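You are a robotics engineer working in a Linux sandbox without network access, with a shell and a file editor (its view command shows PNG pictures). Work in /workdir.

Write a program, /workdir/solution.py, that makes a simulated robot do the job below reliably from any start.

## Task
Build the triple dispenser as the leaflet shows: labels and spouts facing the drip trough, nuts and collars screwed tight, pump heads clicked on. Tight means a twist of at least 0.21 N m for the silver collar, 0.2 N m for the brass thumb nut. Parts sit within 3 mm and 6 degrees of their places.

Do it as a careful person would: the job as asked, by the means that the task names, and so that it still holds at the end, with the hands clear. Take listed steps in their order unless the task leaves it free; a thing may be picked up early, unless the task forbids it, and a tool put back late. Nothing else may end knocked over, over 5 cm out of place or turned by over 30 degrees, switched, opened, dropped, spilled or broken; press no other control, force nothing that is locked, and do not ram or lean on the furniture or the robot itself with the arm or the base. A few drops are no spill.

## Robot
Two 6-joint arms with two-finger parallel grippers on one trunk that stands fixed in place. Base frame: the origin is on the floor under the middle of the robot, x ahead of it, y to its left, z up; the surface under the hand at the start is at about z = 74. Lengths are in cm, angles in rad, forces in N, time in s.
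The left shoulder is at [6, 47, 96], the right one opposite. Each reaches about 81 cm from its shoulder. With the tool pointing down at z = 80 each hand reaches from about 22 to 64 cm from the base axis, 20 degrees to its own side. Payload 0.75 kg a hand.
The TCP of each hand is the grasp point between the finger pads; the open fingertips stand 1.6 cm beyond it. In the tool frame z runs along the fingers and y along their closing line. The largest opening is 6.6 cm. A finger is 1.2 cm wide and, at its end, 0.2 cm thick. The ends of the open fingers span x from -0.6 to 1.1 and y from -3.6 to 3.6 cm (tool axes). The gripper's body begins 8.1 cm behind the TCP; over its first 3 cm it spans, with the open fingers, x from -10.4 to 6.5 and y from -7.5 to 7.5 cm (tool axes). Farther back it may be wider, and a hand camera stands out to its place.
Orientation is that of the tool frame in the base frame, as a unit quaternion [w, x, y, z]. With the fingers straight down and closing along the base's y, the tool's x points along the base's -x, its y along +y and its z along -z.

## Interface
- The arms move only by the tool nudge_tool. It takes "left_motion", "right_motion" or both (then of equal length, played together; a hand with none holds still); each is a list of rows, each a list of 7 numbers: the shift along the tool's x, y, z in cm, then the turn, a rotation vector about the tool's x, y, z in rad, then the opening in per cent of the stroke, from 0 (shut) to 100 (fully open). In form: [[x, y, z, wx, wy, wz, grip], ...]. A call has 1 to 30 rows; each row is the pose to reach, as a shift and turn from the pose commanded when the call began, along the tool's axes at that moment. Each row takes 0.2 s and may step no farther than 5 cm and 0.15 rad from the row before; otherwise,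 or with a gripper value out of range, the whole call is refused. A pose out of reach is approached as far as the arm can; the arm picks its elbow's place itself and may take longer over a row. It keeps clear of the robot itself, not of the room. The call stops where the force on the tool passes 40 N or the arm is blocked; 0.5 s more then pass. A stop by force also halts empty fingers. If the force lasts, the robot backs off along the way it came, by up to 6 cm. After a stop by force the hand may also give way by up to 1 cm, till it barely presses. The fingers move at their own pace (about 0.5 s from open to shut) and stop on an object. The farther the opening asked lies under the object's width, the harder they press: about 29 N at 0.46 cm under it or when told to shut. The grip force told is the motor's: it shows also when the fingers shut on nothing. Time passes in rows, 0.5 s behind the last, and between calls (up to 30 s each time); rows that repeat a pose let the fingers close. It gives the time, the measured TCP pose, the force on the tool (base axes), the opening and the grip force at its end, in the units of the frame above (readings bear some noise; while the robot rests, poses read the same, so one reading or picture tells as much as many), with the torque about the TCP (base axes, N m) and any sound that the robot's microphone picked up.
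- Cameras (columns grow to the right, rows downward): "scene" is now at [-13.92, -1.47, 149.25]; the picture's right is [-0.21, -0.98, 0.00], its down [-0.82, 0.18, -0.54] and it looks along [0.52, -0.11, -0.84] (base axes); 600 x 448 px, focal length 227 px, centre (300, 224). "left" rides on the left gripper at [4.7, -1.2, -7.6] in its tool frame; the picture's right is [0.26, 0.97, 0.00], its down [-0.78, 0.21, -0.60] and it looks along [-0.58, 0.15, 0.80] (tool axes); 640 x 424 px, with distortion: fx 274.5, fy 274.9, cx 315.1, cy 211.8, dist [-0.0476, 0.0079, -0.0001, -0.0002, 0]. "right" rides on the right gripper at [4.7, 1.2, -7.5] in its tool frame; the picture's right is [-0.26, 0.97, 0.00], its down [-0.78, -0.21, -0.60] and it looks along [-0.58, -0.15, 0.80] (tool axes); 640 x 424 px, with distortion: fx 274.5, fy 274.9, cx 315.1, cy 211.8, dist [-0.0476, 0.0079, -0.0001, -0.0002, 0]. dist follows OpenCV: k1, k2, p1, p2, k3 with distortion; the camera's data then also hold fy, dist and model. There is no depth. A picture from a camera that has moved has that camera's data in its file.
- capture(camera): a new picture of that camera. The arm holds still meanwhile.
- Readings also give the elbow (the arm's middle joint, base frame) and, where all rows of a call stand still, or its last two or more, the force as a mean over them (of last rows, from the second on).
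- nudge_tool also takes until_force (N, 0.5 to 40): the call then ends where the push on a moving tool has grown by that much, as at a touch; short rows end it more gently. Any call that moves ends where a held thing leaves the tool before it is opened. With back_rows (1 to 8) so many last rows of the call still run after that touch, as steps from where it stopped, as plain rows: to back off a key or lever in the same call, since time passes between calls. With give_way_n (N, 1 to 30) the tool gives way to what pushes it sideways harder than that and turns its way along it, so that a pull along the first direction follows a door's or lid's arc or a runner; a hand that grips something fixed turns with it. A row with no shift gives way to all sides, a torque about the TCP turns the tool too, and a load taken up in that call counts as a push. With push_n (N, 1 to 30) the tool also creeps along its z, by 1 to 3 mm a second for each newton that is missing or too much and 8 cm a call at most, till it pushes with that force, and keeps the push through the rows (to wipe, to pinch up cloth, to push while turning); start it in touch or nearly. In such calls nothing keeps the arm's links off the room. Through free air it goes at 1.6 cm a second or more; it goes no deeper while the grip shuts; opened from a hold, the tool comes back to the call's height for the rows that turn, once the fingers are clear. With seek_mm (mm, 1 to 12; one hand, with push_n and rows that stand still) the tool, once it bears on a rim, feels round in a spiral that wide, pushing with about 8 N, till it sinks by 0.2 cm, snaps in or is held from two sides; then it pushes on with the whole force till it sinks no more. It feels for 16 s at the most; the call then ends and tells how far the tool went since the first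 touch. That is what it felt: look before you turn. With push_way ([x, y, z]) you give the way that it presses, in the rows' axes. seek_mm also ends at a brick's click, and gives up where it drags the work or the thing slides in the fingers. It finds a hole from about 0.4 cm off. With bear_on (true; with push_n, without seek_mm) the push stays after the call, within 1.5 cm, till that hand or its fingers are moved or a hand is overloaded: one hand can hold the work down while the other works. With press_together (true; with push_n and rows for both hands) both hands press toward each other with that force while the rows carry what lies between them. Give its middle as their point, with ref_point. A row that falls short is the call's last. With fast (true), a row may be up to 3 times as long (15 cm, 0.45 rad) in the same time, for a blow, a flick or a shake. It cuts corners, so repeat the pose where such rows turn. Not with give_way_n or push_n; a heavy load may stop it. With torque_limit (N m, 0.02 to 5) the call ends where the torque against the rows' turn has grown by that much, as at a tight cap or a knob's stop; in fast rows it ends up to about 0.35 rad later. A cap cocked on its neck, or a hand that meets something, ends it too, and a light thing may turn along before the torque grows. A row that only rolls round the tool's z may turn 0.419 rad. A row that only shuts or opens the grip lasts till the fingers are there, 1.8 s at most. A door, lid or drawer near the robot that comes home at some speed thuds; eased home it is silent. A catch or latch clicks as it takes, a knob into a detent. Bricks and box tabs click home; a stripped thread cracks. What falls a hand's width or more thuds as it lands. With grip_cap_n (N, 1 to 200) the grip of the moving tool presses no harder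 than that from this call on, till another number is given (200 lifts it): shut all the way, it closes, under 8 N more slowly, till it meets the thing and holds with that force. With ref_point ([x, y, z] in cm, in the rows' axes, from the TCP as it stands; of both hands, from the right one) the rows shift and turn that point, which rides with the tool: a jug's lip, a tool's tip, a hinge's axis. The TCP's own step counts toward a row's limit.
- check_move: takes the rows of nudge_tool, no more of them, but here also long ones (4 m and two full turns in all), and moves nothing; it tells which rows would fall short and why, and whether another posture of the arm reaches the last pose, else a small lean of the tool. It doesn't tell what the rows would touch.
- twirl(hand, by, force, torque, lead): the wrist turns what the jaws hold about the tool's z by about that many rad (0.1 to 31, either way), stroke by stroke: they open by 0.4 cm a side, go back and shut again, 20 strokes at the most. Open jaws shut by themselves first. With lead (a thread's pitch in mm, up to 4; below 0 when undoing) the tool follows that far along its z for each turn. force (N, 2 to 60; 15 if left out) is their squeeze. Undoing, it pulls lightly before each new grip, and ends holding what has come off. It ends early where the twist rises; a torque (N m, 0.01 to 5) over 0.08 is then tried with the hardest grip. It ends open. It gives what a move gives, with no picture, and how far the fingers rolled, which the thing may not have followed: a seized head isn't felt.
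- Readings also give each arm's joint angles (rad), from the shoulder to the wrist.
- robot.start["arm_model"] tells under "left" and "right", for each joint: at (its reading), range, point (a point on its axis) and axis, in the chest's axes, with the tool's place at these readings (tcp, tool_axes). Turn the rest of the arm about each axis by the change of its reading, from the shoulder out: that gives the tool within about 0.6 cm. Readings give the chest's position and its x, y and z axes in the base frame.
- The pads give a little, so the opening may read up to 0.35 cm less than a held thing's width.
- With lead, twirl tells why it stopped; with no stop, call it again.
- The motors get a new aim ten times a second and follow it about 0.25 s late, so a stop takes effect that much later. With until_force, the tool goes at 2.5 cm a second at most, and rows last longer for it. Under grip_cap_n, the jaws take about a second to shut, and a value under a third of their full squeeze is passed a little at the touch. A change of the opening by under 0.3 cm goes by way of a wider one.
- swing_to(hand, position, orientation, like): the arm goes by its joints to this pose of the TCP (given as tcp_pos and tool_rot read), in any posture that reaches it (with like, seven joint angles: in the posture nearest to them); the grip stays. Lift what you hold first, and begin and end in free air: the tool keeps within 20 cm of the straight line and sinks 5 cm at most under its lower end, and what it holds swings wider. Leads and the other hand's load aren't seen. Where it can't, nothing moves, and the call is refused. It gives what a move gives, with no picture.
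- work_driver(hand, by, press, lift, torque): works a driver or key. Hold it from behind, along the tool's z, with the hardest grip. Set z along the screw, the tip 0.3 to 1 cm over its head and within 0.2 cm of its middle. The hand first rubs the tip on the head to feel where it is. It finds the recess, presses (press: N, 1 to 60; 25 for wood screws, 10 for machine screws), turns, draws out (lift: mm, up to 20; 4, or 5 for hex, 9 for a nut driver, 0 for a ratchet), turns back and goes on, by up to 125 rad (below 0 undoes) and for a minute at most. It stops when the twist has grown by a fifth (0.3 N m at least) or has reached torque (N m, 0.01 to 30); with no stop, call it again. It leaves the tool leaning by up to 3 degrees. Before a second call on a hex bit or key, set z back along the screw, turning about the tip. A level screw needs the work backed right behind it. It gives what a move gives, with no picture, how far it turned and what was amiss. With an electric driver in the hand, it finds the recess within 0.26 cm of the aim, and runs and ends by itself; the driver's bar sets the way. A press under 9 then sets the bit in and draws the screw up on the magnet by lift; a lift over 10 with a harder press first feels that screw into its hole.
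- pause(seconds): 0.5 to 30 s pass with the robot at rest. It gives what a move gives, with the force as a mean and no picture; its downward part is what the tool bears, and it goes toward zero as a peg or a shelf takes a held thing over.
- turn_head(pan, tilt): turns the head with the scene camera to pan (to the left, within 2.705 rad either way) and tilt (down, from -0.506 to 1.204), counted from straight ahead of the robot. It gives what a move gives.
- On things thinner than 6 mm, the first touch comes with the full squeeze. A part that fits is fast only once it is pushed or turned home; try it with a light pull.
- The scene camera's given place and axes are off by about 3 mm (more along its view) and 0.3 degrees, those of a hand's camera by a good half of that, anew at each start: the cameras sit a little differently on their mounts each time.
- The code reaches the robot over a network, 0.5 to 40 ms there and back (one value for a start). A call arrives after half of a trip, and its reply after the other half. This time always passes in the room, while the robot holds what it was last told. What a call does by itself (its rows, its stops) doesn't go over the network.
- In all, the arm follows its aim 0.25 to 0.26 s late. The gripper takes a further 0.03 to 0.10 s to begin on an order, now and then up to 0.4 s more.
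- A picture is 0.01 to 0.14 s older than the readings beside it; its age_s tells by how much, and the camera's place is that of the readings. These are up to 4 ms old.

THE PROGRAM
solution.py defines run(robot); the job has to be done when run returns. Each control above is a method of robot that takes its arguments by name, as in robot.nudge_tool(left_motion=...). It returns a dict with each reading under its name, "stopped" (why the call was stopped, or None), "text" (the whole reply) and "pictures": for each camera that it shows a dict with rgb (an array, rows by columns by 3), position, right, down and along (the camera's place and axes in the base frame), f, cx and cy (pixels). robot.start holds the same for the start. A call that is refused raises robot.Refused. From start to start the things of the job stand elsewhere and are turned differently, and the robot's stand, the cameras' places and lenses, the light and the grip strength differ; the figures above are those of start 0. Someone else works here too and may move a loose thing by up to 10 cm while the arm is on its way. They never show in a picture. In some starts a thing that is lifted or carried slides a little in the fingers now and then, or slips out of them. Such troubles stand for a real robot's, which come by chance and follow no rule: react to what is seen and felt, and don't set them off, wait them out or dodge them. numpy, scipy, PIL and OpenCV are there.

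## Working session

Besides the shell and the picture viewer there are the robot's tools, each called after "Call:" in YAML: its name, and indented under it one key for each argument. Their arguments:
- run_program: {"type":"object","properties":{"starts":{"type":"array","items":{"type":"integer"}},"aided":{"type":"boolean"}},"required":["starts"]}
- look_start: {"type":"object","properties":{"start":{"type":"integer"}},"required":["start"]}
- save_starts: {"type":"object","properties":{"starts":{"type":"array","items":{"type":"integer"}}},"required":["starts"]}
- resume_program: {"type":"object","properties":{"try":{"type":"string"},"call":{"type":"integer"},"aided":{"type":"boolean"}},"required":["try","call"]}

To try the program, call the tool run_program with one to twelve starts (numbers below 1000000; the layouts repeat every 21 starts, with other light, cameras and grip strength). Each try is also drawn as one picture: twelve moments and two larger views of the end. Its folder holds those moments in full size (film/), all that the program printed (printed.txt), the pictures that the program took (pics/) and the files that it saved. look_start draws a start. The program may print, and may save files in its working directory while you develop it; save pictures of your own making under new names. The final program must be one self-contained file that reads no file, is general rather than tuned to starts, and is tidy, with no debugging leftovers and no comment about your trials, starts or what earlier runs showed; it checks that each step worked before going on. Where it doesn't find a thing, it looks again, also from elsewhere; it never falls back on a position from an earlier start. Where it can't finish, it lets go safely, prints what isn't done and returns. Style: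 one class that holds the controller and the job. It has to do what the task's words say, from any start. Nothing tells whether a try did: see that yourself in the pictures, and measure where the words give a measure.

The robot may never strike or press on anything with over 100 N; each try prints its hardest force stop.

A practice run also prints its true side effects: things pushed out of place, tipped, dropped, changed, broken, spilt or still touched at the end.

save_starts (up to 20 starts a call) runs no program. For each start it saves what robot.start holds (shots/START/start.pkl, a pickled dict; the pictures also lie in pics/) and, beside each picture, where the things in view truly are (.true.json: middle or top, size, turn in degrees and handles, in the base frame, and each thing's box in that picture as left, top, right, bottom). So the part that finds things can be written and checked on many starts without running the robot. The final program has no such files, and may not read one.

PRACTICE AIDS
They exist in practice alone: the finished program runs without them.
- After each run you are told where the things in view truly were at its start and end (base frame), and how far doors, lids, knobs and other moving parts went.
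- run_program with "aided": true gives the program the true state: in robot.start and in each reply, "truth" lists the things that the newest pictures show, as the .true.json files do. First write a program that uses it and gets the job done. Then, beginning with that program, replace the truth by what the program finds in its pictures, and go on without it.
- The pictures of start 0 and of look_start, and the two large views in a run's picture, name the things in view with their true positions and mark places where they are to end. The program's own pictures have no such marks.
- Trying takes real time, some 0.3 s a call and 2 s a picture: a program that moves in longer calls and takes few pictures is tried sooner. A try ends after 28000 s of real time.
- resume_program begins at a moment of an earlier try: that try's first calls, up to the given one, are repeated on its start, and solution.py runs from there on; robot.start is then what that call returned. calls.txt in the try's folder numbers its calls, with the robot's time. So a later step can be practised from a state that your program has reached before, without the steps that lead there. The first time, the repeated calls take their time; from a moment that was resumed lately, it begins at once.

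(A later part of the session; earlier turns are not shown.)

```bash
cd /workdir; cat src/l_job.py src/z_run.py exp/dev.py; cat devlib.py lr.py
```

```text
    # -------------------------------------------------------------- the job

    def persist(self, action, *args):
        """Tries an action anew after each trouble."""
        for left in range(5, -1, -1):
            try:
                while self.lost:
                    self.seek(self.lost[0])
                return action(*args)
            except Trouble as trouble:
                self.recover(trouble)
                if not left:
                    raise

    def recover(self, trouble):
        """Takes the hands away from what they were at."""
        for hand in HANDS:
            if self.world.load(hand) is None and self.grip[hand] == 0:
                self.set_grip(hand, self.world.readings[hand].width + 1.0)
            if hand != self.watching and self.world.tool(hand)[2, 3] < TABLE + 22:
                self.rise(hand, HOVER)

    def rack_home(self):
        """Where the rack has to stand for the arms to reach all its seats from straight above."""
        yaw = np.copysign(np.pi / 2, yaw_of(self.world.place(self.rack)))
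        for x in np.arange(35, 41, 0.5):
            home = standing(x, np.sqrt(55.3 ** 2 - (x - 6) ** 2) - 54, yaw) @ pose((0, -ROW, 0))
            if self.world.from_edge(apply(home, self.rack.shape.skin)[:, :2]).min() > 2.5:
                break
        return home

    def in_the_way(self, thing, lane, margin):
        """The things on the table that a thing would come near on a lane."""
        world = self.world
        room = Room(world, None, world.parts, [(thing.shape, T) for T in lane[1:]])
        return [part for part in world.parts if part is not thing and part.parent is None
                and room.distance(apply(world.place(part), part.shape.skin), table=False).min() < margin]

    def shove(self, thing, home, margin=1.5):
        """Clears a lane and slides a big thing along it."""
        drags = 0
        for _ in range(14):
            T = self.world.place(thing)
            way = gap(T, home)
            if norm(way[:2]) < 1.3 + 0.4 * drags and abs(way[5]) < 0.12 + 0.03 * drags:
                return
            lane = [stepped(T, way * share) for share in np.linspace(0, 1, 7)]
            blocking = [part for part in self.in_the_way(thing, lane, margin) if part.name not in FURNITURE + ("bar",)]
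            if blocking:
                part = max(blocking, key=lambda part: part.shape.box[1][2])
                self.put_by(part, ["right"] if part.name in ("collar", "head") else HANDS, [(thing.shape, at) for at in lane])
            else:
                self.drag(thing, lane)
                drags += 1
        raise Trouble(f"the {thing.name} does not get to its place")

    def uncover(self, part):
        """Slides the pumps' stand aside if it keeps the hands from a part, and draws a far bar nearer on its rest."""
        world = self.world
        stand, rest = world.named("stand")[0], world.named("rest")[0]
        if norm(gap(stand.local, world.place(part))[:2]) < 22:
            ring = [(3.6 * np.cos(angle), 3.6 * np.sin(angle), 0) for angle in np.radians(np.arange(0, 360, 30))]
            self.ease(part, stand, [shifted(self.stand_at, by) for by in ring], 6)
        if part.name == "bar" and norm(gap(world.place(rest), world.place(part))[:2]) < 1.5:
            self.ease(part, part, [shifted(world.place(part) @ pose((by, 0, 0)), (-1.5, 0, 0)) for by in (-4, 4)], 5)

    def ease(self, part, thing, poses, bearable):
        """If a part is hard to pick up, slides a thing to the pose that helps most."""
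        def effort(T):
            local, thing.local = thing.local, T
            cost = best_hold(holds_of(part.kind), [self.source(part)])[0]
            thing.local = local
            return min(cost, 20)

        if effort(thing.local) > bearable:
            options = [(effort(thing.local) - 1.5, None)]
            for T in poses:
                blocking = [near for near in self.in_the_way(thing, [T, T], 0.6) if near.name != "rest" or thing is not part]
                if not any(near is part or near.name in FURNITURE for near in blocking):
                    options.append((effort(T) + len(blocking), T))
            T = min(options, key=lambda option: option[0])[1]
            if T is not None:
                self.shove(thing, T, 0.6)

    def drag(self, thing, lane):
        """Slides a thing along a lane, as far as one hand can."""
        world, source = self.world, self.source(thing)
        for count in (7, 4, 2):
            hold = best_hold(holds_of(thing.kind, SLIDING), [source] + [Station(world, thing, [T], picking=True) for T in lane[1:count]])[1]
            if hold is not None:
                break
        else:
            raise Trouble(f"the {thing.name} is out of reach")
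        self.grasp(thing, hold, source, False)
        hand, tools = hold.hand, [shifted(T, 0.2 * UP) @ inv(thing.local) for T in lane[1:count]]
        self.follow(hand, tools, 0.5, False, until_force=30)
        for _ in range(2):
            miss = gap(world.tool(hand), tools[-1]) * (1, 1, 0, 0, 0, 1)
            if norm(miss[:2]) > 0.7 or abs(miss[5]) > 0.06:
                beyond = miss * min(0.7, 1.2 / norm(miss[:2]))
                self.follow(hand, [stepped(tools[-1], beyond)], 0.4, False, until_force=30)
        now = world.place(thing)
        self.release(thing, standing(*now[:2, 3], yaw_of(now), lane[0][2, 3]))
        self.rise(hand)
        self.grip[hand] = 100.0
        self.rise(hand, 7.0)
        world.loosen(thing, (0.5, 0.5, 0, 0, 0, 0.1))
        self.check(hand, thing)

    def fit(self, part, seat):
        part.seat = seat
        if part.parent is not seat.parent:
            self.heard = ""
            if part.parent not in HANDS:
                self.fetch(part, seat)
            self.insert(part, seat)
        if seat.thread:
            self.screw(part, seat)
        part.fitted = True

    def fill(self, name, seats):
        """Fits the parts of a name into the seats, pairing them from right to left."""
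        world = self.world
        parts = sorted(world.named(name), key=lambda part: world.place(part)[1, 3])
        for part, seat in zip(parts, sorted(seats, key=lambda seat: self.seat_of(seat)[1, 3])):
            self.persist(self.fit, part, seat)

    def find_parts(self):
        """Looks over the table, and again from elsewhere while parts are missing."""
        views = self.survey()
        for shift in (-5, 5, None):
            missing = self.take_stock(views)
            if not missing:
                return
            if shift is not None:
                views = views[:1] + [view for hand in HANDS for view in self.sweep(hand, self.world.parts, shift)]
        raise Trouble("not found: " + ", ".join(missing))

    def assemble(self):
        world, rack = self.world, self.rack
        bottles, deck = [world.named(name)[0] for name in BOTTLES], PLATE + SLEEVE + BAR
        self.stand_at = world.place(world.named("stand")[0])
        self.persist(self.shove, rack, self.rack_home())
        self.fill("trough", [Seat(rack, (0, GUTTER, POCKET), [PLATE - POCKET])])
        self.fill("grid", [Seat(world.named("trough")[0], (0, 0, 0.28), [2.27])])
        pockets = [Seat(rack, (k * PITCH, ROW, POCKET), [PLATE - POCKET]) for k in (-1, 0, 1)]
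        for name, seat in sorted(zip(BOTTLES, pockets), key=lambda pair: self.seat_of(pair[1])[1, 3]):
            self.fill(name, [seat])
        self.fill("sleeve", [Seat(rack, (x, ROW, PLATE), [ROD_TOP - PLATE]) for x in (-ROD, ROD)])
        self.fill("bar", [Seat(rack, (0, ROW, deck - BAR), [POCKET + BOTTLE - deck + BAR, ROD_TOP - deck + BAR])])
        self.fill("nut", [Seat(rack, (x, ROW, deck), [ROD_TOP - deck], 0.78, 0.125) for x in (-ROD, ROD)])
        self.fill("pump", [Seat(bottle, (0, 0, BOTTLE - FLANGE), [FLANGE, 2.55]) for bottle in bottles])
        self.fill("collar", [Seat(bottle, (0, 0, 11.2), [4.75, 3.1, 1.55], 0.85, 0.4) for bottle in bottles])
        self.fill("head", [Seat(bottle, (0, 0, 14.95), [1.0], clicks=True) for bottle in bottles])

    def put_down(self, part):
        """Puts a load where it is safe: a pump back into its stand, anything else on a free spot nearby."""
        world, stand = self.world, self.world.named("stand")[0]
        if part.name == "pump":
            taken = [pump.local[0, 3] for pump in world.family(stand)[1:]]
            x = max(HOLES, key=lambda x: min((abs(x - at) for at in taken), default=0))
            self.insert(part, Seat(stand, (x, 0, STAND - FLANGE), [FLANGE]))
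        else:
            spots = sorted(free_spots(world, part), key=lambda spot: norm(gap(world.place(part), spot[0])[:2]) - 3 * min(spot[1], 4))
            self.set_down(part, [T for spot, _ in spots[:12] for T in spins(spot, 2 if part.kind.alike == 2 else 12)])

    def empty(self, hand):
        """Puts a hand's load down, at the worst straight under the hand."""
        part = self.world.load(hand)
        if part is not None:
            with suppress(Trouble):
                self.put_down(part)
        if self.world.load(hand) is not None:
            now = self.world.tool(hand)
            self.sink(hand, [shifted(now, UP * (TABLE - self.world.place(part)[2, 3] - 0.5))], 0.4)
            self.release(part, self.world.place(part))
            self.rise(hand)

    def work(self):
        """Does the job, clears the hands and tells what is not done."""
        try:
            self.find_parts()
            self.assemble()
        except (Trouble, self.robot.Refused) as trouble:
            print(f"Giving up: {trouble}.")
        for action in (self.empty, self.park):
            for hand in HANDS:
                with suppress(Trouble, self.robot.Refused):
                    action(hand)
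        left = {name: count - sum(part.fitted for part in self.world.named(name)) for name, count in NEEDED.items()}
        undone = [f"{count} x {name}" for name, count in left.items() if count]
        print("Not fitted: " + ", ".join(undone) if undone else "The dispenser is built.")


def run(robot):
    Builder(robot).work()
import resource,pickle,time,os,traceback,re
NAME={'dispenser rack':'rack','shampoo bottle':'shampoo','white pump':'pump','conditioner bottle':'conditioner','body wash bottle':'body wash','spacer sleeve':'sleeve','lock bar':'bar','drip trough':'trough','drip grid':'grid','silver collar':'collar','black pump head':'head','brass thumb nut':'nut'}
cv2.setNumThreads(1)
def f1(v,n=1): return '['+' '.join(f'{x:.{n}f}' for x in np.ravel(v))+']'
class Spy:
    def __init__(s,robot,owner): s.r=robot;s.o=owner;s.start=robot.start;s.n=0;s.clock=0;s.truth=None;s.Refused=robot.Refused;s.seen=set()
    def __getattr__(s,k):
        f=getattr(s.r,k)
        def g(**a):
            s.n+=1;r=f(**a);s.clock=r.get('clock',s.clock);s.truth=r.get('truth',s.truth) if k=='capture' else s.truth;s.reply=r
            t=r.get('text','');h='left' if 'left_motion' in a else 'right'
            snd=[l for l in t.splitlines() if l.startswith('heard')]
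            opt={x:y for x,y in a.items() if 'motion' not in x}
            if k=='nudge_tool' and (r.get('stopped') or snd or 'torque_limit' in a or 'seek_mm' in a):
                st=r.get('stopped') or '';key=re.sub(r'[\d.]+','',st)
                if key in s.seen: st=re.sub(r'stopped in row (\d+) \(\w+ hand\): (.{0,18}).*',r'r\1 \2',st)
                s.seen.add(key)
                s.o.say('     !',*[f'{x[:3]}={y}' for x,y in opt.items()],f"/{len(a[h+'_motion'])}",st,*snd,'F',f1(r[h+'_ft_force'],0),f"M{r[h+'_wrist_torque'][2]:.2f}")
            elif k!='nudge_tool' and (r.get('stopped') or snd): s.o.say('     !',k,r.get('stopped'),*snd)
            for l in t.splitlines():
                key=re.sub(r'[\d.-]+','',l)[:40]
                if not l.startswith(('left_','right_','chest','head','clock','stopped in','heard')) and key not in s.seen and k!='capture': s.seen.add(key);s.o.say('  NEW',k,l[:200])
            if k=='twirl' or a.get('seek_mm'): s.o.say('  TEXT',[l for l in t.splitlines() if not l.startswith(('left_','right_','chest','head','clock'))])
            return r
        return g
class Dev(Builder):
    def __init__(s,robot):
        s.f=open('log.txt','w');s.plays=[];s.k=0;s.step='';s.short=[];s.shots=[]
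        super().__init__(robot);s.robot=Spy(robot,s)
    def say(s,*a): print(f'{s.robot.clock:5.0f} c{s.robot.n}',*a,file=s.f,flush=True)
    def state(s):
        W=s.world;ix=lambda p:W.parts.index(p) if isinstance(p,Part) else p
        return dict(mean=W.mean,cov=W.cov,table=W.table,parts=[(p.name,p.slot,ix(p.parent),p.local,p.faces,p.fitted,p.grip and p.kind.grips.index(p.grip)) for p in W.parts],aim=s.aim,grip=s.grip,learned=s.learned,rd={h:vars(r) for h,r in W.readings.items()},n=s.robot.n,lost=[ix(p) for p in s.lost])
    def play(s,hand,aims,**o):
        a0,q0=s.aim[hand],s.joints(hand);r=super().play(hand,aims,**o);h=s.world.load(hand)
        s.plays.append(dict(adrift=hand in s.adrift,h=hand,n=s.robot.n,t=s.robot.clock,a0=joints_for(hand,a0),q0=q0,aims=[joints_for(hand,T) for T in aims],q=s.joints(hand),stop=r['stopped'],load=h and h.name,step=s.step,f=s.world.readings[hand].force,o=o,fn=[x.name for x in traceback.extract_stack()[-8:-1]]));return r
    def mark(s,name):
        pickle.dump(s.plays,open('plays.pkl','wb'))
        pickle.dump(s.state(),open(f'state{s.robot.n}.pkl','wb'));s.say('==',name)
    def true_of(s,p):
        T=s.world.place(p);c=[]
        for t in s.robot.truth or []:
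            if NAME.get(t['name'])==p.name:
                X=standing(*t['centre'][:2],np.radians(t['yaw']),t['foot_top_z'][0])@pose((0,1.7*(p.name=='head'),0));c.append((norm(gap(T,X)[:3]),X))
        c=[x for x in c if x[0]<4 or len(s.world.named(p.name))==1]
        return min(c,key=lambda a:a[0])[1] if c else None
    def err(s,p):
        X=s.true_of(p)
        if X is None: return '-'
        T=s.world.place(p);return f1((T-X)[:3,3],2)+(f'{np.degrees(wrap(yaw_of(T)-yaw_of(X),2*np.pi/p.kind.alike)):.0f}' if p.kind.alike else '')
    def capture(s,camera):
        r=s.robot.capture(camera=camera);s.k+=1;s.pic=r['pictures'][camera]
        if os.path.exists('/workdir/KEEP'): pickle.dump(dict(h=camera,pic={**s.pic,'rgb':cv2.imencode('.png',s.pic['rgb'])[1]},truth=r.get('truth'),state=s.state()),open(f'shot{s.k}.pkl','wb'))
        return s.world.view(s.pic,camera)
    def overlay(s,v,text):
        W=s.world;im=np.ascontiguousarray(v.rgb[...,::-1])
        for p in W.parts:
            px=outline(v,p.shape,W.place(p))[1]
            if len(px): px=outline(v,p.shape,W.place(p),W.blockers(v,p))[1]
            for x,y in px.round().astype(int): im[y,x]=(0,255,0) if p.parent in HANDS else (0,0,255)
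        cv2.putText(im,f'{s.k} {text}',(4,418),0,.6,(0,255,255),2);cv2.imwrite(f'o{s.k:03}.jpg',im,[1,92])
    def look(s,hand,part=None):
        ok=super().look(hand,part);W=s.world;h=W.load(hand) or W.load(other(hand));p=h or part;seat=getattr(s,'seat',None)
        s.say(f'   #{s.k}',hand[0],'' if ok else 'NOT SEEN',p and p.name,p and s.err(p),*(['rack',s.err(s.rack)] if s.robot.truth else []),*([s.off(h,seat)] if h and seat else []),*([f'h {s.height(s.thing,seat):.2f}'] if s.step.startswith('screw') else []))
        s.overlay(s.view,f'{s.step}');return ok
    def grasp(s,part,hold,source,*a):
        s.seat=None;s.step='grasp '+part.name;s.say('grasp',part.name,hold.hand,hold.pitch,part.kind.grips.index(hold.grip),f'{hold.cost:.1f}',f1(s.world.place(part)[:3,3]));super().grasp(part,hold,source,*a);s.say('  in',f1(apply(part.local,part.grip.spot),2))
    def set_grip(s,hand,w,*a):
        r=super().set_grip(hand,w,*a)
        if w==0: s.say('  width',r,s.robot.reply[hand+'_gripper_force'])
        return r
    def set_down(s,part,poses): s.step='down '+part.name;super().set_down(part,poses);s.say('down',part.name,f1(s.world.place(part)[:3,3]));s.short.append('>'+part.name[:2])
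    def off(s,part,seat): T=s.world.place(part);g=gap(s.goal_for(part,s.seat_of(seat))@part.local,T);return f1(g[:3],2)+f1(np.degrees(g[3:]))
    def insert(s,part,seat): s.seat=seat;s.step='insert '+part.name;super().insert(part,seat)
    def screw(s,part,seat): s.seat=seat;s.thing=part;s.step='screw '+part.name;s.mark(s.step);super().screw(part,seat)
    def roll(s,hand,to,*a,**o):
        q=s.joints(hand)[5];T=s.world.tool(hand);r=super().roll(hand,to,*a,**o)
        if o: s.say(f'  rolled {s.joints(hand)[5]-q:.2f} sum {s.thing.turned+s.joints(hand)[5]-q:.1f} in',f1(apply(inv(T),s.world.place(s.thing)[:3,3]),2),'>',f1(apply(inv(s.world.tool(hand)),s.world.place(s.thing)[:3,3]),2),'w',s.world.readings[hand].width)
        return r
    def anchor(s,hand): super().anchor(hand);s.anchors=getattr(s,'anchors',0)+1
    def relax(s,hand): s.F=s.world.readings[hand].force;super().relax(hand)
    def lower(s,part,T,height,*a,**o):
        r=super().lower(part,T,height,*a,**o);F=s.world.readings[part.parent].force;s.say(f'  lower {height:.2f}',s.off(part,s.seat) if s.seat else f'{s.world.place(part)[2,3]-T[2,3]:.2f}','F',f1(F,0),*(['TOUCH',f1(s.F,0)] if r else []));return r
    def wiggle(s,part,seat,*a): super().wiggle(part,seat,*a);s.say('  wiggle',*a,s.off(part,seat));s.short.append('~')
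    def seek(s,part,*a): s.mark('seek '+part.name);s.short.append('seek:'+part.name);super().seek(part,*a);s.say('  found',f1(s.world.place(part)[:3,3]),s.err(part))
    def label_known(s,b): f=f1(b.faces);k=super().label_known(b);s.say('label',b.name,f,k);return k
    def watch(s,hand,*a): super().watch(hand,*a);s.watching or s.say('NO WITNESS')
    def recover(s,t): s.say('TROUBLE',t);s.short.append(f'<{t}>');super().recover(t)
    def fit(s,part,seat): s.mark('fit '+part.name);super().fit(part,seat);s.short.append(part.name[0])
    def drag(s,p,lane): s.mark('drag to '+f1(lane[-1][:2,3]));super().drag(p,lane);s.say('dragged',f1(s.world.place(p)[:2,3]),f'{np.degrees(yaw_of(s.world.place(p))):.0f}');s.short.append('D')
    def assemble(s):
        s.mark('assemble');pickle.dump([(p.name,s.world.place(p),p.faces) for p in s.world.parts]+[('table',s.world.table,0)],open('world.pkl','wb'));super().assemble()
def guarded(b,f):
    t=time.time()
    try: f()
    except Trouble as e: b.short.append(f'FAIL {e}');b.say('FAIL',e)
    except Exception: b.short.append(traceback.format_exc()[-500:]);b.say(traceback.format_exc())
    b.mark('end');print(*b.short,f'| anchors {b.anchors} real {time.time()-t:.0f} cpu {time.process_time():.0f} MB {resource.getrusage(0).ru_maxrss//1024}')
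def run(robot):
    b=Dev(robot);guarded(b,b.work)
import pickle,json,sys,glob
_src=''.join(open(f).read() for f in sorted(glob.glob('/workdir/src/[a-z]_*.py')))
exec(compile(_src,'/workdir/v/all.py','exec'))
open('/workdir/v/all.py','w').write(_src)
def f1(v,n=1): return '['+' '.join(f'{x:.{n}f}' for x in np.ravel(v))+']'
def restore(S):
    b=Builder.__new__(Builder);W=b.world=World();W.mean,W.cov,W.table=S['mean'].copy(),S['cov'].copy(),S['table']
    for name,slot,par,local,faces,fitted,grip in S['parts']:
        p=Part(KINDS[name],slot);p.local,p.faces,p.fitted=local.copy(),faces.copy(),fitted;p.grip=None if grip is None else p.kind.grips[grip];p.parent=par;W.parts.append(p)
    for p in W.parts:
        if isinstance(p.parent,int): p.parent=W.parts[p.parent]
    for h,d in S['rd'].items():
        r=Reading.__new__(Reading);r.__dict__.update(d);W.readings[h]=r
    b.aim,b.grip,b.learned=dict(S['aim']),dict(S['grip']),S['learned'];b.lost=[W.parts[i] for i in S.get('lost',[])];b.rack=W.parts[0] if W.parts else None
    b.adrift=set();b.ways={h:np.zeros(6) for h in HANDS};b.watching=None;b.heard='';b.view=None
    return b
def shot(run,k):
    D=pickle.load(open(f'/workdir/runs/{run}/shot{k}.pkl','rb'));b=restore(D['state']);pic={**D['pic'],'rgb':cv2.imdecode(D['pic']['rgb'],1)}
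    b.capture=lambda cam:b.world.view(pic,cam);return b,D['h'],pic,D
def overlay(W,v,scale=1):
    im=cv2.resize(np.ascontiguousarray(v.rgb[...,::-1]),None,fx=scale,fy=scale,interpolation=cv2.INTER_CUBIC)
    for p in W.parts:
        px=outline(v,p.shape,W.place(p))[1]
        if len(px): px=outline(v,p.shape,W.place(p),W.blockers(v,p))[1]
        for x,y in ((px+.5)*scale-.5).round().astype(int): im[y:y+1+(scale>2),x:x+1+(scale>2)]=(0,255,0) if p.parent in HANDS else (0,0,255)
    return im
def set_joints(W,h,q):
    r=Reading.__new__(Reading);r.__dict__.update(vars(W.readings[h]));r.joints=q;r.pose=tool_at(h,q);W.note(h,r)
import sys,re,numpy as np
# lr.py run t0 t1 [grep-out] : log with part error relative to the rack's
run,a,b=sys.argv[1],float(sys.argv[2]),float(sys.argv[3]);out=sys.argv[4] if len(sys.argv)>4 else 'zzz'
for l in open(f'/workdir/runs/{run}/log.txt'):
    m=re.match(r'\s*(\d+) c\d+\s+(.*)',l)
    if not m or not a<=int(m[1])<=b or re.search(out,l): continue
    s=m[2];k=re.search(r'(\[[^\]]*\])(-?\d*) rack (\[[^\]]*\])(-?\d*)',s)
    if k and not s.split()[2]=='rack':
        v=np.array(k[1][1:-1].split(),float)-np.array(k[3][1:-1].split(),float);s=s[:k.start()]+'e['+' '.join(f'{x:.2f}' for x in v)+']'+k[2]+s[k.end():]
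    else: s=re.sub(r' rack (\[[^\]]*\]-?\d*|-)( |$)',' ',s[::-1].replace('','',0)[::-1],count=1) if s.count('rack')>1 else s
    s=re.sub(r'\b0\.','.',s);s=re.sub(' +',' ',s).replace('-.00','0').replace('.00','0').replace('-0 ','0 ').replace('-0]','0]')
    print(m[1],s[:140])
```

View /workdir/start0/pics/000_scene.png

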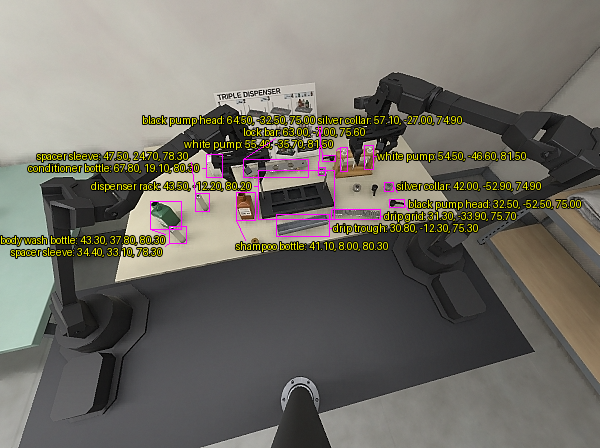

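```bash
cd /workdir; ls runs | tail -30; nproc; free -g; df -h /workdir | tail -1
```

```text
012_start11
013_start0
013_start16
013_start17
014_start13
014_start18
014_start2
014_start7
015_start10
015_start12
015_start18
015_start2
015_start6
016_start0
017_start10
017_start16
017_start18
017_start19
017_start2
018_start21
018_start22
018_start23
018_start24
018_start25
018_start26
018_start27
018_start28
018_start29
018_start30
018_start31
2
               total        used        free      shared  buff/cache   available
Mem:               3           0           3           0           0           3
Swap:              0           0           0
/dev/vda        252G  6.0G   76G   8% /
```

```bash
cd /workdir; for s in 21 23 26 27 31 25; do echo "--- $s"; grep -n "== fit\|TROUBLE\|FAIL" runs/018_start$s/log.txt | awk '{$2="";print}' | cut -d: -f2- | tr '\n' ';' | sed 's/ \+/ /g; s/== fit //g' | cut -c1-700; echo; done
```

```text
--- 21
 c112 trough; c164 grid; c202 body wash; c240 conditioner; c311 shampoo; c363 sleeve; c388 TROUBLE the sleeve slipped from the fingers; c395 sleeve; c421 sleeve; c463 bar; c551 TROUBLE the bar does not go all the way in; c552 bar; c573 TROUBLE the bar does not go all the way in; c574 bar; c609 nut; c719 nut; c828 pump; c867 pump; c922 pump; c980 collar; c1077 collar; c1153 collar; c1238 head; c1275 head; c1314 head; c1353 TROUBLE the head does not click; c1354 head;

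--- 23
 c112 trough; c153 TROUBLE the trough does not go all the way in; c154 trough; c182 TROUBLE the trough does not go all the way in; c183 trough; c213 TROUBLE the trough does not go all the way in; c214 trough; c235 TROUBLE the trough does not go all the way in; c236 trough; c261 TROUBLE the trough does not go all the way in; c262 trough; c284 grid; c314 body wash; c343 conditioner; c383 shampoo; c419 sleeve; c468 sleeve; c489 bar; c531 nut; c556 TROUBLE the nut slipped from the fingers; c563 nut; c791 TROUBLE the nut does not get tight; c792 nut; c1091 TROUBLE the nut was not caught on its thread; c1093 nut; c1251 TROUBLE the nut was not caught on its thread; c1253 nut; c1423 TROUBLE the nut 

--- 26
 c136 trough; c166 TROUBLE the trough does not go all the way in; c167 trough; c184 grid; c211 body wash; c259 conditioner; c301 shampoo; c339 sleeve; c382 sleeve; c426 bar; c433 TROUBLE the bar was not caught; c435 bar; c443 TROUBLE the fingers do not get around the bar; c445 bar; c451 TROUBLE the bar was not caught; c452 bar; c458 TROUBLE the bar was not caught; c459 bar; c466 TROUBLE the bar was not caught; c467 bar; c473 TROUBLE the bar was not caught;

--- 27
 c78 trough; c103 grid; c135 body wash; c175 conditioner; c209 shampoo; c234 sleeve; c279 sleeve; c313 bar; c419 nut; c531 nut; c644 pump; c687 pump; c737 pump; c784 collar; c864 collar; c951 collar; c1038 head; c1063 head; c1096 head;

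--- 31
 c97 trough; c129 TROUBLE the trough does not go all the way in; c130 trough; c155 TROUBLE the trough does not go all the way in; c156 trough; c215 TROUBLE the trough does not go in; c216 trough; c265 TROUBLE the trough does not go in; c266 trough; c324 grid; c357 shampoo; c397 conditioner; c439 body wash; c460 sleeve; c513 sleeve; c550 bar; c624 TROUBLE the bar does not go all the way in; c625 bar; c695 TROUBLE the bar does not go all the way in; c696 bar; c728 nut; c846 nut; c955 pump; c1004 pump; c1051 pump; c1089 collar; c1163 collar; c1242 collar; c1315 head; c1335 head; c1367 head;

--- 25
 c79 trough; c120 grid; c155 body wash; c216 conditioner; c248 shampoo; c286 sleeve; c337 sleeve; c371 bar; c450 nut; c542 nut; c592 TROUBLE the nut does not go all the way in; c593 nut; c696 pump; c739 pump; c778 pump; c824 collar; c908 collar; c990 collar; c1077 head; c1109 head; c1162 head;
```

```bash
cd /workdir; grep -n "== fit trough" runs/018_start23/log.txt | head -3; t=$(grep "== fit trough" runs/018_start23/log.txt | head -1 | awk '{print $1}'); python3 lr.py 018_start23 $t $((t+130)) '!' | head -70
```

```text
45:  193 c112 == fit trough
65:  278 c154 == fit trough
79:  338 c183 == fit trough
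193 #28 r rack [-.35 .40 .03]0
193 dragged [33.1 -6.5] -90
193 == fit trough
193 grasp trough left 7 0 .3 [42.6 44.4 74.0]
196 #29 l trough e[-.58 .03 -.03]0
199 #30 l trough e[-.59 0 -.03]0
201 width 3.46 33.1
202 in [.16 0 .71]
220 lower 2.05 [.14 -.08 2.40][-.4 -.3 .1] F [0 -2 1]
220 #31 r trough e[.07 .41 .03]1 [.33 -.07 2.37][.1 -1.8 .3]
220 #32 l trough e[.12 .24 -.03]0 [.28 -.25 2.22][-.7 -1.3 -.2]
226 #33 r trough e[.12 .22 -.08]0 [.28 -.06 2.17][-.2 -.1 .0]
226 #34 l trough e[.05 .23 .17]0 [.21 -.06 2.41][.3 .2 .3]
235 #35 l trough e[.04 .21 .20]1 [.10 .02 2.35][.7 .1 -.1]
241 lower .70 [.03 -.05 .88][-.2 -.1 .0] F [-3 7 3]
244 lower .30 [.04 -.18 .85][-.3 -.1 .2] F [0 0 0] TOUCH [-3 4 6]
248 lower -.35 [.05 -.40 .81][-1.1 -.3 .2] F [3 -6 3] TOUCH [-2 3 13]
258 wiggle .2 [0 -.13 .85][-.1 .1 .0]
262 lower -.35 [.07 -.40 .87][-.8 -.5 .3] F [1 -2 -1] TOUCH [-3 5 12]
273 wiggle .4 [-.04 -.10 .80][-.1 .1 -.2]
277 lower -.35 [.05 -.33 .83][-.5 -.3 .2] F [-3 2 0] TOUCH [-3 6 14]
277 TROUBLE the trough does not go all the way in
278 == fit trough
281 #36 r trough e[-.02 .47 .80]0 [.14 .18 2.84][-.9 .0 -.1]
281 #37 l trough e[0 .26 .80]0 [.16 .07 2.75][-3.3 .3 .1]
289 #38 r trough e[-.07 .34 -.02]1 [-.01 -.14 2.43][.3 .1 -.1]
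289 #39 l trough e[-.04 .27 .04]1 [.02 -.21 2.50][.1 -.0 -.1]
291 #40 l trough e[-.02 .32 .15]0 [-.06 -.06 1.80][.4 .1 .1]
299 lower .70 [.05 -.09 .87][-.4 .1 .1] F [-1 1 1]
301 lower .30 [.09 -.38 .83][-.8 -.5 .2] F [2 -4 1] TOUCH [0 0 9]
306 lower -.35 [.07 -.48 .82][-1.2 -.2 .2] F [3 -7 2] TOUCH [-2 4 16]
318 wiggle .2 [.03 -.24 .88][-.5 -.1 -.1]
322 lower -.35 [.06 -.31 .80][-.9 -.5 .2] F [4 -8 2] TOUCH [-4 8 14]
```

```bash
cd /workdir; t=$(grep "== fit bar" runs/018_start21/log.txt | head -1 | awk '{print $1}'); python3 lr.py 018_start21 $((t+50)) $((t+200)) '!' | head -75
```

```text
769 #112 l bar e[.10 .08 .10]0 [.27 .21 4.09][.7 -1.2 -.1]
769 #113 r bar e[.07 .02 .27]0 [.24 .16 4.27][.5 -1.0 -.3]
774 #114 l bar e[-.02 .12 .07]0 [-.06 .05 3.16][.1 -.5 .0]
774 #115 r bar e[-.03 .08 .13]0 [-.07 0 3.22][-.2 -.5 -.1]
780 lower 20 [.18 .39 2.79][.8 -.5 .0] F [-2 -2 -2] TOUCH [0 1 9]
789 wiggle .25 [.01 .22 2.66][.2 .1 .0]
792 lower 20 [.10 .28 2.48][.4 -.5 -.0] F [2 1 0] TOUCH [-1 -1 9]
793 #116 l bar e[.06 .01 .79]0 [.03 .04 3.08][.7 -.3 -.0]
793 #117 r bar e[.02 -.05 .93]0 [.09 .09 3.33][2.5 -.8 -.2]
801 #118 l bar e[.03 .17 .15]0 [-.10 .21 3.06][.6 -.1 .2]
801 #119 r bar e[0 .09 .06]0 [-.13 .13 2.95][.1 -.0 .2]
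805 #120 r bar e[-.05 .05 .03]0 [.01 -.01 3.03][-.2 -.3 .1]
809 lower 20 [.02 .32 2.74][.4 -.1 .2] F [-1 -3 -2] TOUCH [0 -1 12]
818 wiggle .4 [.10 .12 2.39][-.2 .0 -.2]
820 lower 20 [.01 .13 2.01][.3 -.1 .2] F [-1 -1 0]
820 #121 l bar e[.05 -.02 .17]0 [.02 .12 1.97][.5 -.4 .2]
820 #122 r bar e[.03 .01 .19]0 [-.01 .14 1.99][.5 -.2 .2]
827 #123 l bar e[-.05 .03 .13]0 [.01 .07 2.93][-.4 .2 -.1]
827 #124 r bar e[-.03 -.04 .27]0 [.03 0 3.07][-.9 -.1 -.3]
834 #125 r bar e[.04 -.05 .88]0 [0 -.01 2.39][-3.3 .0 .1]
844 lower 1.15 [.07 .05 .99][.1 -.0 -.1] F [0 -1 0]
847 lower -.35 [.03 .02 .66][.2 -.1 -.1] F [2 2 -4] TOUCH [0 -2 -2]
856 wiggle .2 [.08 .05 1.10][.4 -.2 -.1]
860 lower -.35 [.12 .05 .65][.3 -.3 -.1] F [1 2 -4] TOUCH [-2 -3 11]
869 wiggle .4 [.13 .07 1.33][.4 -.2 -.1]
874 lower -.35 [.05 -.01 .64][.0 -.3 -.1] F [0 0 -4] TOUCH [-1 -2 9]
874 TROUBLE the bar does not go all the way in
875 == fit bar
877 #126 l bar e[.05 .07 .02]0 [.02 .10 3.63][-.3 .1 .6]
877 #127 r bar e[0 .10 .06]0 [-.03 .14 3.67][-.8 .2 .7]
884 #128 l bar e[0 .02 .13]0 [-.04 -.05 3.04][.3 .3 .3]
884 #129 r bar e[.02 0 .18]0 [-.01 -.06 3.08][.2 .2 .3]
888 lower 20 [.04 -.02 2.13][.0 -.3 .3] F [0 0 0]
888 #130 l bar e[-.03 -.05 .08]0 [.03 -.01 2.09][.1 -.3 .4]
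888 #131 r bar e[-.01 -.03 .09]0 [.06 0 2.10][-.1 -.4 .4]
892 lower 1.15 [.02 -.02 1.07][.1 .1 -.2] F [0 0 0]
896 lower -.35 [.09 .02 .61][.3 -.5 .1] F [0 0 -4] TOUCH [-2 -3 -1]
904 wiggle .2 [-.04 .11 .92][.5 -.4 -.1]
907 lower -.35 [.07 .08 .52][.4 -.3 .1] F [-2 -2 0]
```

```bash
cd /workdir; cat > st.py <<'E'
import sys,glob,re,collections
# st.py prefix : wiggles / pecks per inserted part
D=collections.defaultdict(list)
for f in sorted(glob.glob(f'runs/{sys.argv[1]}*/log.txt')):
    cur=None
    for l in open(f):
        m=re.search(r'== fit (.*)',l)
        if m:
            n=m[1].strip();n='bottle' if n in('shampoo','conditioner','body wash') else n
            if not (cur and again): D[n].append(0)
            cur=n;again=False
        elif 'TROUBLE' in l: again=True
        elif (' wiggle' in l or ' peck' in l) and cur: D[cur][-1]+=1
for n,v in D.items(): print(n,v)
E
python3 st.py 018; python3 st.py 017;  t=$(grep "== fit trough" runs/018_start31/log.txt | head -1 | awk '{print $1}'); python3 lr.py 018_start31 $((t+20)) $((t+200)) '!' | cut -c1-100 | head -40
```

```text
trough [2, 12, 3, 0, 2, 0, 1, 0, 0, 15]
grid [0, 0, 0, 0, 0, 0, 0, 0, 0]
bottle [0, 1, 1, 0, 0, 0, 0, 0, 24, 1, 0, 0, 0, 0, 0, 0, 0, 0, 1, 1, 0, 0, 0, 0, 1, 0, 0]
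sleeve [0, 0, 0, 0, 0, 0, 0, 0, 0, 0, 1, 1, 0, 0, 1, 1]
bar [6, 0, 4, 0, 4, 1, 0, 8]
nut [0, 0, 0, 0, 4, 0, 1, 0, 0, 0, 1, 0, 0]
pump [0, 0, 0, 0, 0, 0, 0, 0, 0, 0, 0, 0, 0, 0, 0, 0, 0, 0]
collar [0, 0, 0, 0, 0, 0, 0, 0, 1, 0, 1, 1, 0, 0, 0, 0, 0, 0]
head [0, 1, 0, 0, 1, 0, 0, 1, 0, 2, 0, 0, 0, 0, 0, 0, 0, 0]
nut [0, 0, 0, 0, 2]
196 #28 l trough e[-.08 .07 .20]0 [.16 .38 2.95][1.0 .9 -.2]
196 #29 r trough e[-.01 .04 .06]0 [.23 .34 2.82][1.4 1.0 -.3]
201 #30 l trough e[.02 .04 .01]0 [-.04 .04 1.76][-.2 .3 -.0]
201 #31 r trough e[.11 .14 -.15]1 [-.05 .04 1.60][.8 .3 .5]
203 #32 r trough e[.05 .05 .08]0 [.09 -.05 2.12][-.3 .1 -.5]
207 lower .70 [.01 -.10 .76][-.2 -.0 .1] F [-1 -2 1]
210 lower -.35 [.09 .06 .71][.5 -.2 .2] F [4 4 3] TOUCH [-4 -5 17]
220 wiggle .2 [.13 .04 .71][.0 -.2 .0]
223 lower -.35 [.14 .07 .74][.3 -.0 .0] F [2 1 0] TOUCH [-5 -7 14]
235 wiggle .4 [.12 .01 .70][.0 -.2 .2]
238 lower -.35 [.12 .07 .71][.6 .0 .0] F [2 3 -2] TOUCH [-6 -8 17]
238 TROUBLE the trough does not go all the way in
240 == fit trough
241 #33 l trough e[0 -.03 .14]0 [.04 .17 2.79][-.1 .4 -.1]
241 #34 r trough e[.04 .05 .08]0 [.08 .15 2.73][-.2 .5 -.1]
248 #35 l trough e[.02 .06 .01]1 [-.04 .06 1.66][.0 -.5 .4]
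248 #36 r trough e[.02 .06 .03]1 [-.04 .06 1.68][.4 -.4 .4]
250 #37 r trough e[.08 -.03 0]0 [.02 -.03 1.55][.5 -.6 .0]
254 lower .70 [.10 .07 .98][.2 .0 .2] F [-3 -5 2]
257 lower .30 [.05 -.03 .78][.1 -.1 .3] F [-1 -2 -2] TOUCH [0 -1 14]
260 lower -.35 [.07 .05 .80][.4 -.1 .3] F [2 2 -4] TOUCH [-2 -1 3]
270 wiggle .2 [.14 .32 1.36][.8 -.7 .3]
274 lower -.35 [.52 .47 1.40][1.0 -1.0 .7] F [1 0 -3] TOUCH [-3 -3 7]
285 wiggle .4 [.23 .17 2.20][.8 -.5 .7]
290 lower -.35 [.31 .44 1.45][1.1 -.9 .8] F [0 1 -3] TOUCH [-1 0 12]
290 TROUBLE the trough does not go all the way in
292 == fit trough
294 #38 l trough e[-.03 -.02 .15]0 [-.09 -.02 2.49][-.5 .2 .0]
294 #39 r trough e[.01 -.04 .19]0 [-.05 -.04 2.43][-.4 .3 .1]
300 #40 l trough e[0 .08 .11]0 [-.06 .08 1.57][.4 -.4 -.0]
300 #41 r trough e[.01 .08 -.01]0 [-.05 .07 1.45][.2 -.4 -.1]
307 #42 r trough e[-.05 .03 .04]0 [-.01 .03 1.90][-.0 .1 -.0]
310 lower .70 [.16 .20 1.35][.4 -.4 -.0] F [-2 -2 0] TOUCH [-2 -3 10]
320 wiggle .25 [.22 .03 1.22][.3 -.4 .3]
323 lower .70 [.11 .03 1.31][.1 -.1 -.2] F [-2 -3 0] TOUCH [-4 -6 10]
324 #43 l trough e[-.07 .04 .07]0 [-.03 -.15 1.62][-.6 .3 -.3]
324 #44 r trough e[-.08 -.05 .04]0 [-.04 -.15 1.69][.1 .6 -.1]
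327 #45 l trough e[-.03 .04 .15]0 [.01 .04 2.01][.1 .4 -.1]
327 #46 r trough e[-.05 .03 .01]0 [-.01 .03 1.96][-.0 .7 -.0]
331 lower .70 [.12 .20 1.39][.5 -.5 .0] F [0 1 0] TOUCH [-3 -2 10]
```

```bash
cd /workdir; cat ov.py; rm -f v/a.png; python3 ov.py 018_start31 35 36 41 42 cols=2 scale=1
```

```text
import sys,cv2,numpy as np
# ov.py run ids... [cols=3] [scale=1]
a=[x for x in sys.argv[1:] if '=' not in x];o=dict(x.split('=') for x in sys.argv[1:] if '=' in x);c=int(o.get('cols',3));sc=float(o.get('scale',1));ims=[];run=None
for x in a:
    if 'start' in x: run=x;continue
    im=cv2.imread(f'runs/{run}/o{int(x):03}.jpg')
    if 'crop' in o: x0,y0,x1,y1=map(int,o['crop'].split(','));im=im[y0:y1,x0:x1]
    ims.append(cv2.resize(im,None,fx=sc,fy=sc,interpolation=cv2.INTER_AREA if sc<1 else cv2.INTER_CUBIC))
ims+=[0*ims[0]]*(-len(ims)%c)
cv2.imwrite('v/a.png',np.vstack([np.hstack(ims[i:i+c]) for i in range(0,len(ims),c)]))
```

View /workdir/v/a.png

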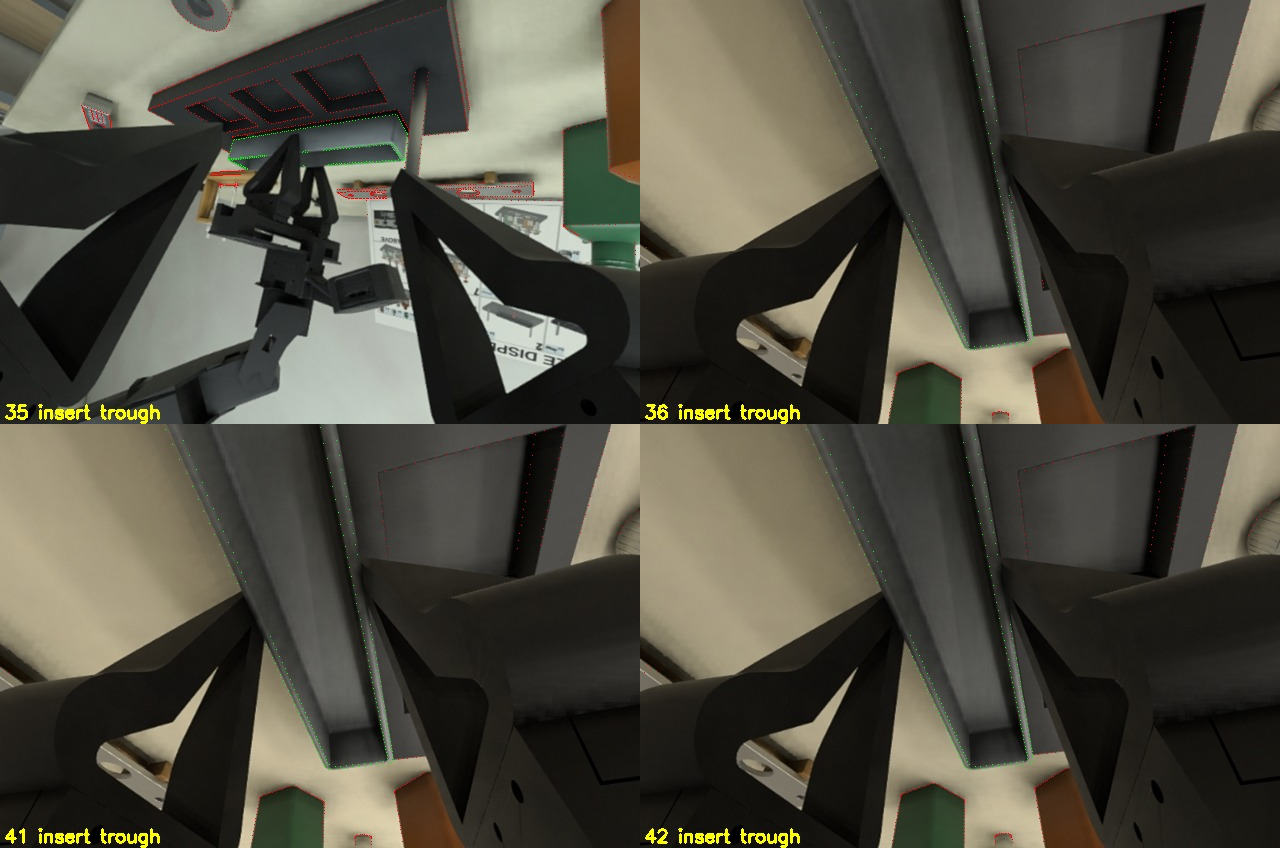

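```bash
cd /workdir; grep -n "== fit\|TROUBLE" runs/018_start24/log.txt | sed -n 3,8p; t=$(grep -B3 TROUBLE runs/018_start24/log.txt | head -1 >/dev/null; grep "== fit\|TROUBLE" runs/018_start24/log.txt | grep -B1 TROUBLE | head -1 | awk '{print $1}'); python3 lr.py 018_start24 $t $((t+110)) '!' | cut -c1-100 | head -36; echo; t=$(grep "== fit head" runs/018_start21/log.txt | sed -n 3p | awk '{print $1}'); python3 lr.py 018_start21 $t $((t+200)) | cut -c1-110 | head -50
```

```text
35:  159 c92 == fit trough
57:  243 c130 == fit grid
72:  290 c162 == fit shampoo
97:  371 c211 == fit conditioner
111:  416 c237 == fit body wash
151:  580 c331 TROUBLE the body wash does not go in
136 #22 r rack [0 .04 0]0
136 dragged [36.2 -6.4] 90
136 == fit trough
136 grasp trough right 0 0 .0 [42.7 -53.0 74.0]
145 #23 r trough e[.07 8.72 0]-0
147 #24 r NOT SEEN trough e[.06 8.71 0]-0
147 TROUBLE the trough is not where it should be
151 == seek trough
159 found [43.2 -62.5 74.0] [-.21 .03 0]0
159 == fit trough
159 grasp trough right 0 0 .0 [43.2 -62.5 74.0]
162 #27 r trough e[-.07 .03 0]-0
165 #28 r trough e[-.05 .04 0]-0
166 width 3.47 33.2
168 in [.29 0 .78]
181 lower 2.05 [.01 .21 2.33][.2 -.2 .1] F [0 1 2]
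181 #29 l trough e[.08 -.12 -.10]0 [.12 .36 2.15][-.2 -1.1 .2]
181 #30 r trough e[.06 -.04 -.05]0 [.09 .45 2.10][.3 -.8 .7]
188 #31 l trough e[.13 -.01 -.03]0 [.16 -.02 1.72][-.3 -.9 -.3]
188 #32 r trough e[.09 0 0]0 [.14 -.01 1.76][-.1 -.8 -.2]
191 #33 r trough e[.11 -.11 .03]0 [.04 -.02 1.78][-.2 -.6 .0]
195 lower .70 [.28 .33 1.35][.8 -.5 .1] F [1 -1 -1] TOUCH [-1 -1 10]
206 wiggle .25 [.08 .27 1.30][.2 -.2 .4]
208 lower .70 [.11 .14 1.01][.3 -.5 .0] F [0 0 4]
210 lower .30 [.03 .05 .65][-.1 .1 .3] F [-3 -5 4]
213 lower -.35 [.11 .18 .59][.3 -.1 .1] F [-2 -1 -2] TOUCH [-1 -2 15]
222 wiggle .2 [.15 .21 .56][.2 -.4 .3]
226 lower -.35 [.15 .26 .70][.2 -.2 .3] F [-3 -2 -1] TOUCH [-3 -5 10]
237 wiggle .4 [.13 -.12 .58][-.3 -.2 .1]
239 lower -.35 [.11 -.13 -.06][-.0 -.1 .5] F [-1 -2 4]
243 #34 r trough e[-.02 .01 -.05]0
243 == fit grid
243 grasp grid right 7 0 .3 [27.5 -46.4 74.0]

2026 #311 r head - rack [-.01 -.22 .04]0
2026 == fit head
2026 grasp head right 0 1 1.5 [64.4 -34.3 73.9]
2038 #312 r head e[.07 .04 -.12]0
2042 #313 r head e[.09 .04 -.12]0
2045 width 2.2 33.4
2047 in [.30 0 .48]
2057 lower 1.70 [.16 -.04 2.07][.4 -.4 -.1] F [1 0 2]
2057 #314 l head e[.04 .07 -.12]6 [.20 -.04 2.04][-1.9 -3.9 -.8]
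2057 #315 r head e[.13 .01 -.06]5 [.30 -.11 20][-3.5 -4.7 -1.9]
2063 #316 l head e[.01 0 0]5 [0 -.06 1.57][.4 .6 -.2]
2063 #317 r head e[.12 -.05 -.05]4 [.10 -.12 1.51][-2.1 -1.9 -.9]
2070 #318 r head e[.07 .06 .02]4 [.05 .03 1.58][.3 .6 -.6]
2077 lower .35 [.14 0 .67][.4 -.2 .1] F [1 2 2]
2078 lower -.05 [.12 .04 .38][.2 -.3 .0] F [0 -1 1]
2080 lower -.35 [.11 -.01 -.20][.2 -.2 -.2] F [3 4 4]
2082 lower -.70 [.14 .01 -.09][.3 -.2 -.2] F [-1 -4 -1] TOUCH [1 1 7]
2085 lower -1.09 [.14 .04 -.21][.7 -.5 .0] F [2 2 1] TOUCH [2 2 10]
2090 lower -2.01 [.28 .35 .10][1.3 -.7 -.0] F [-3 -6 -1] TOUCH [-1 -4 16]
2090 TROUBLE the head does not click
2091 == fit head
2093 lower 1.70 [-.10 .09 1.89][.2 .2 -.0] F [2 3 2]
2093 #319 l head e[-.08 -.02 .11]3 [-.21 .08 1.97][1.3 1.9 -.4]
2093 #320 r head e[-.07 .07 .11]2 [-.18 .17 1.97][1.6 2.1 -1.0]
2101 #321 l head e[0 .13 .05]2 [-.02 -.05 1.11][.2 .7 -.0]
2101 #322 r head e[.02 .10 .02]2 [0 -.07 1.08][-.1 .4 -.2]
2109 #323 r head e[.01 .06 0]2 [-.01 -.01 1.77][.0 -.2 -.0]
2113 lower .35 [0 0 .43][.1 -.1 .0] F [2 2 2]
2114 ! unt=23.60441575546528 /4 heard: snap F [1 0 1] M-.02
2114 lower -.35 [.10 .07 -.17][.5 -.3 -.1] F [1 0 1]
2118 #324 r head e[-.06 .13 .05]1
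2126 == end
```

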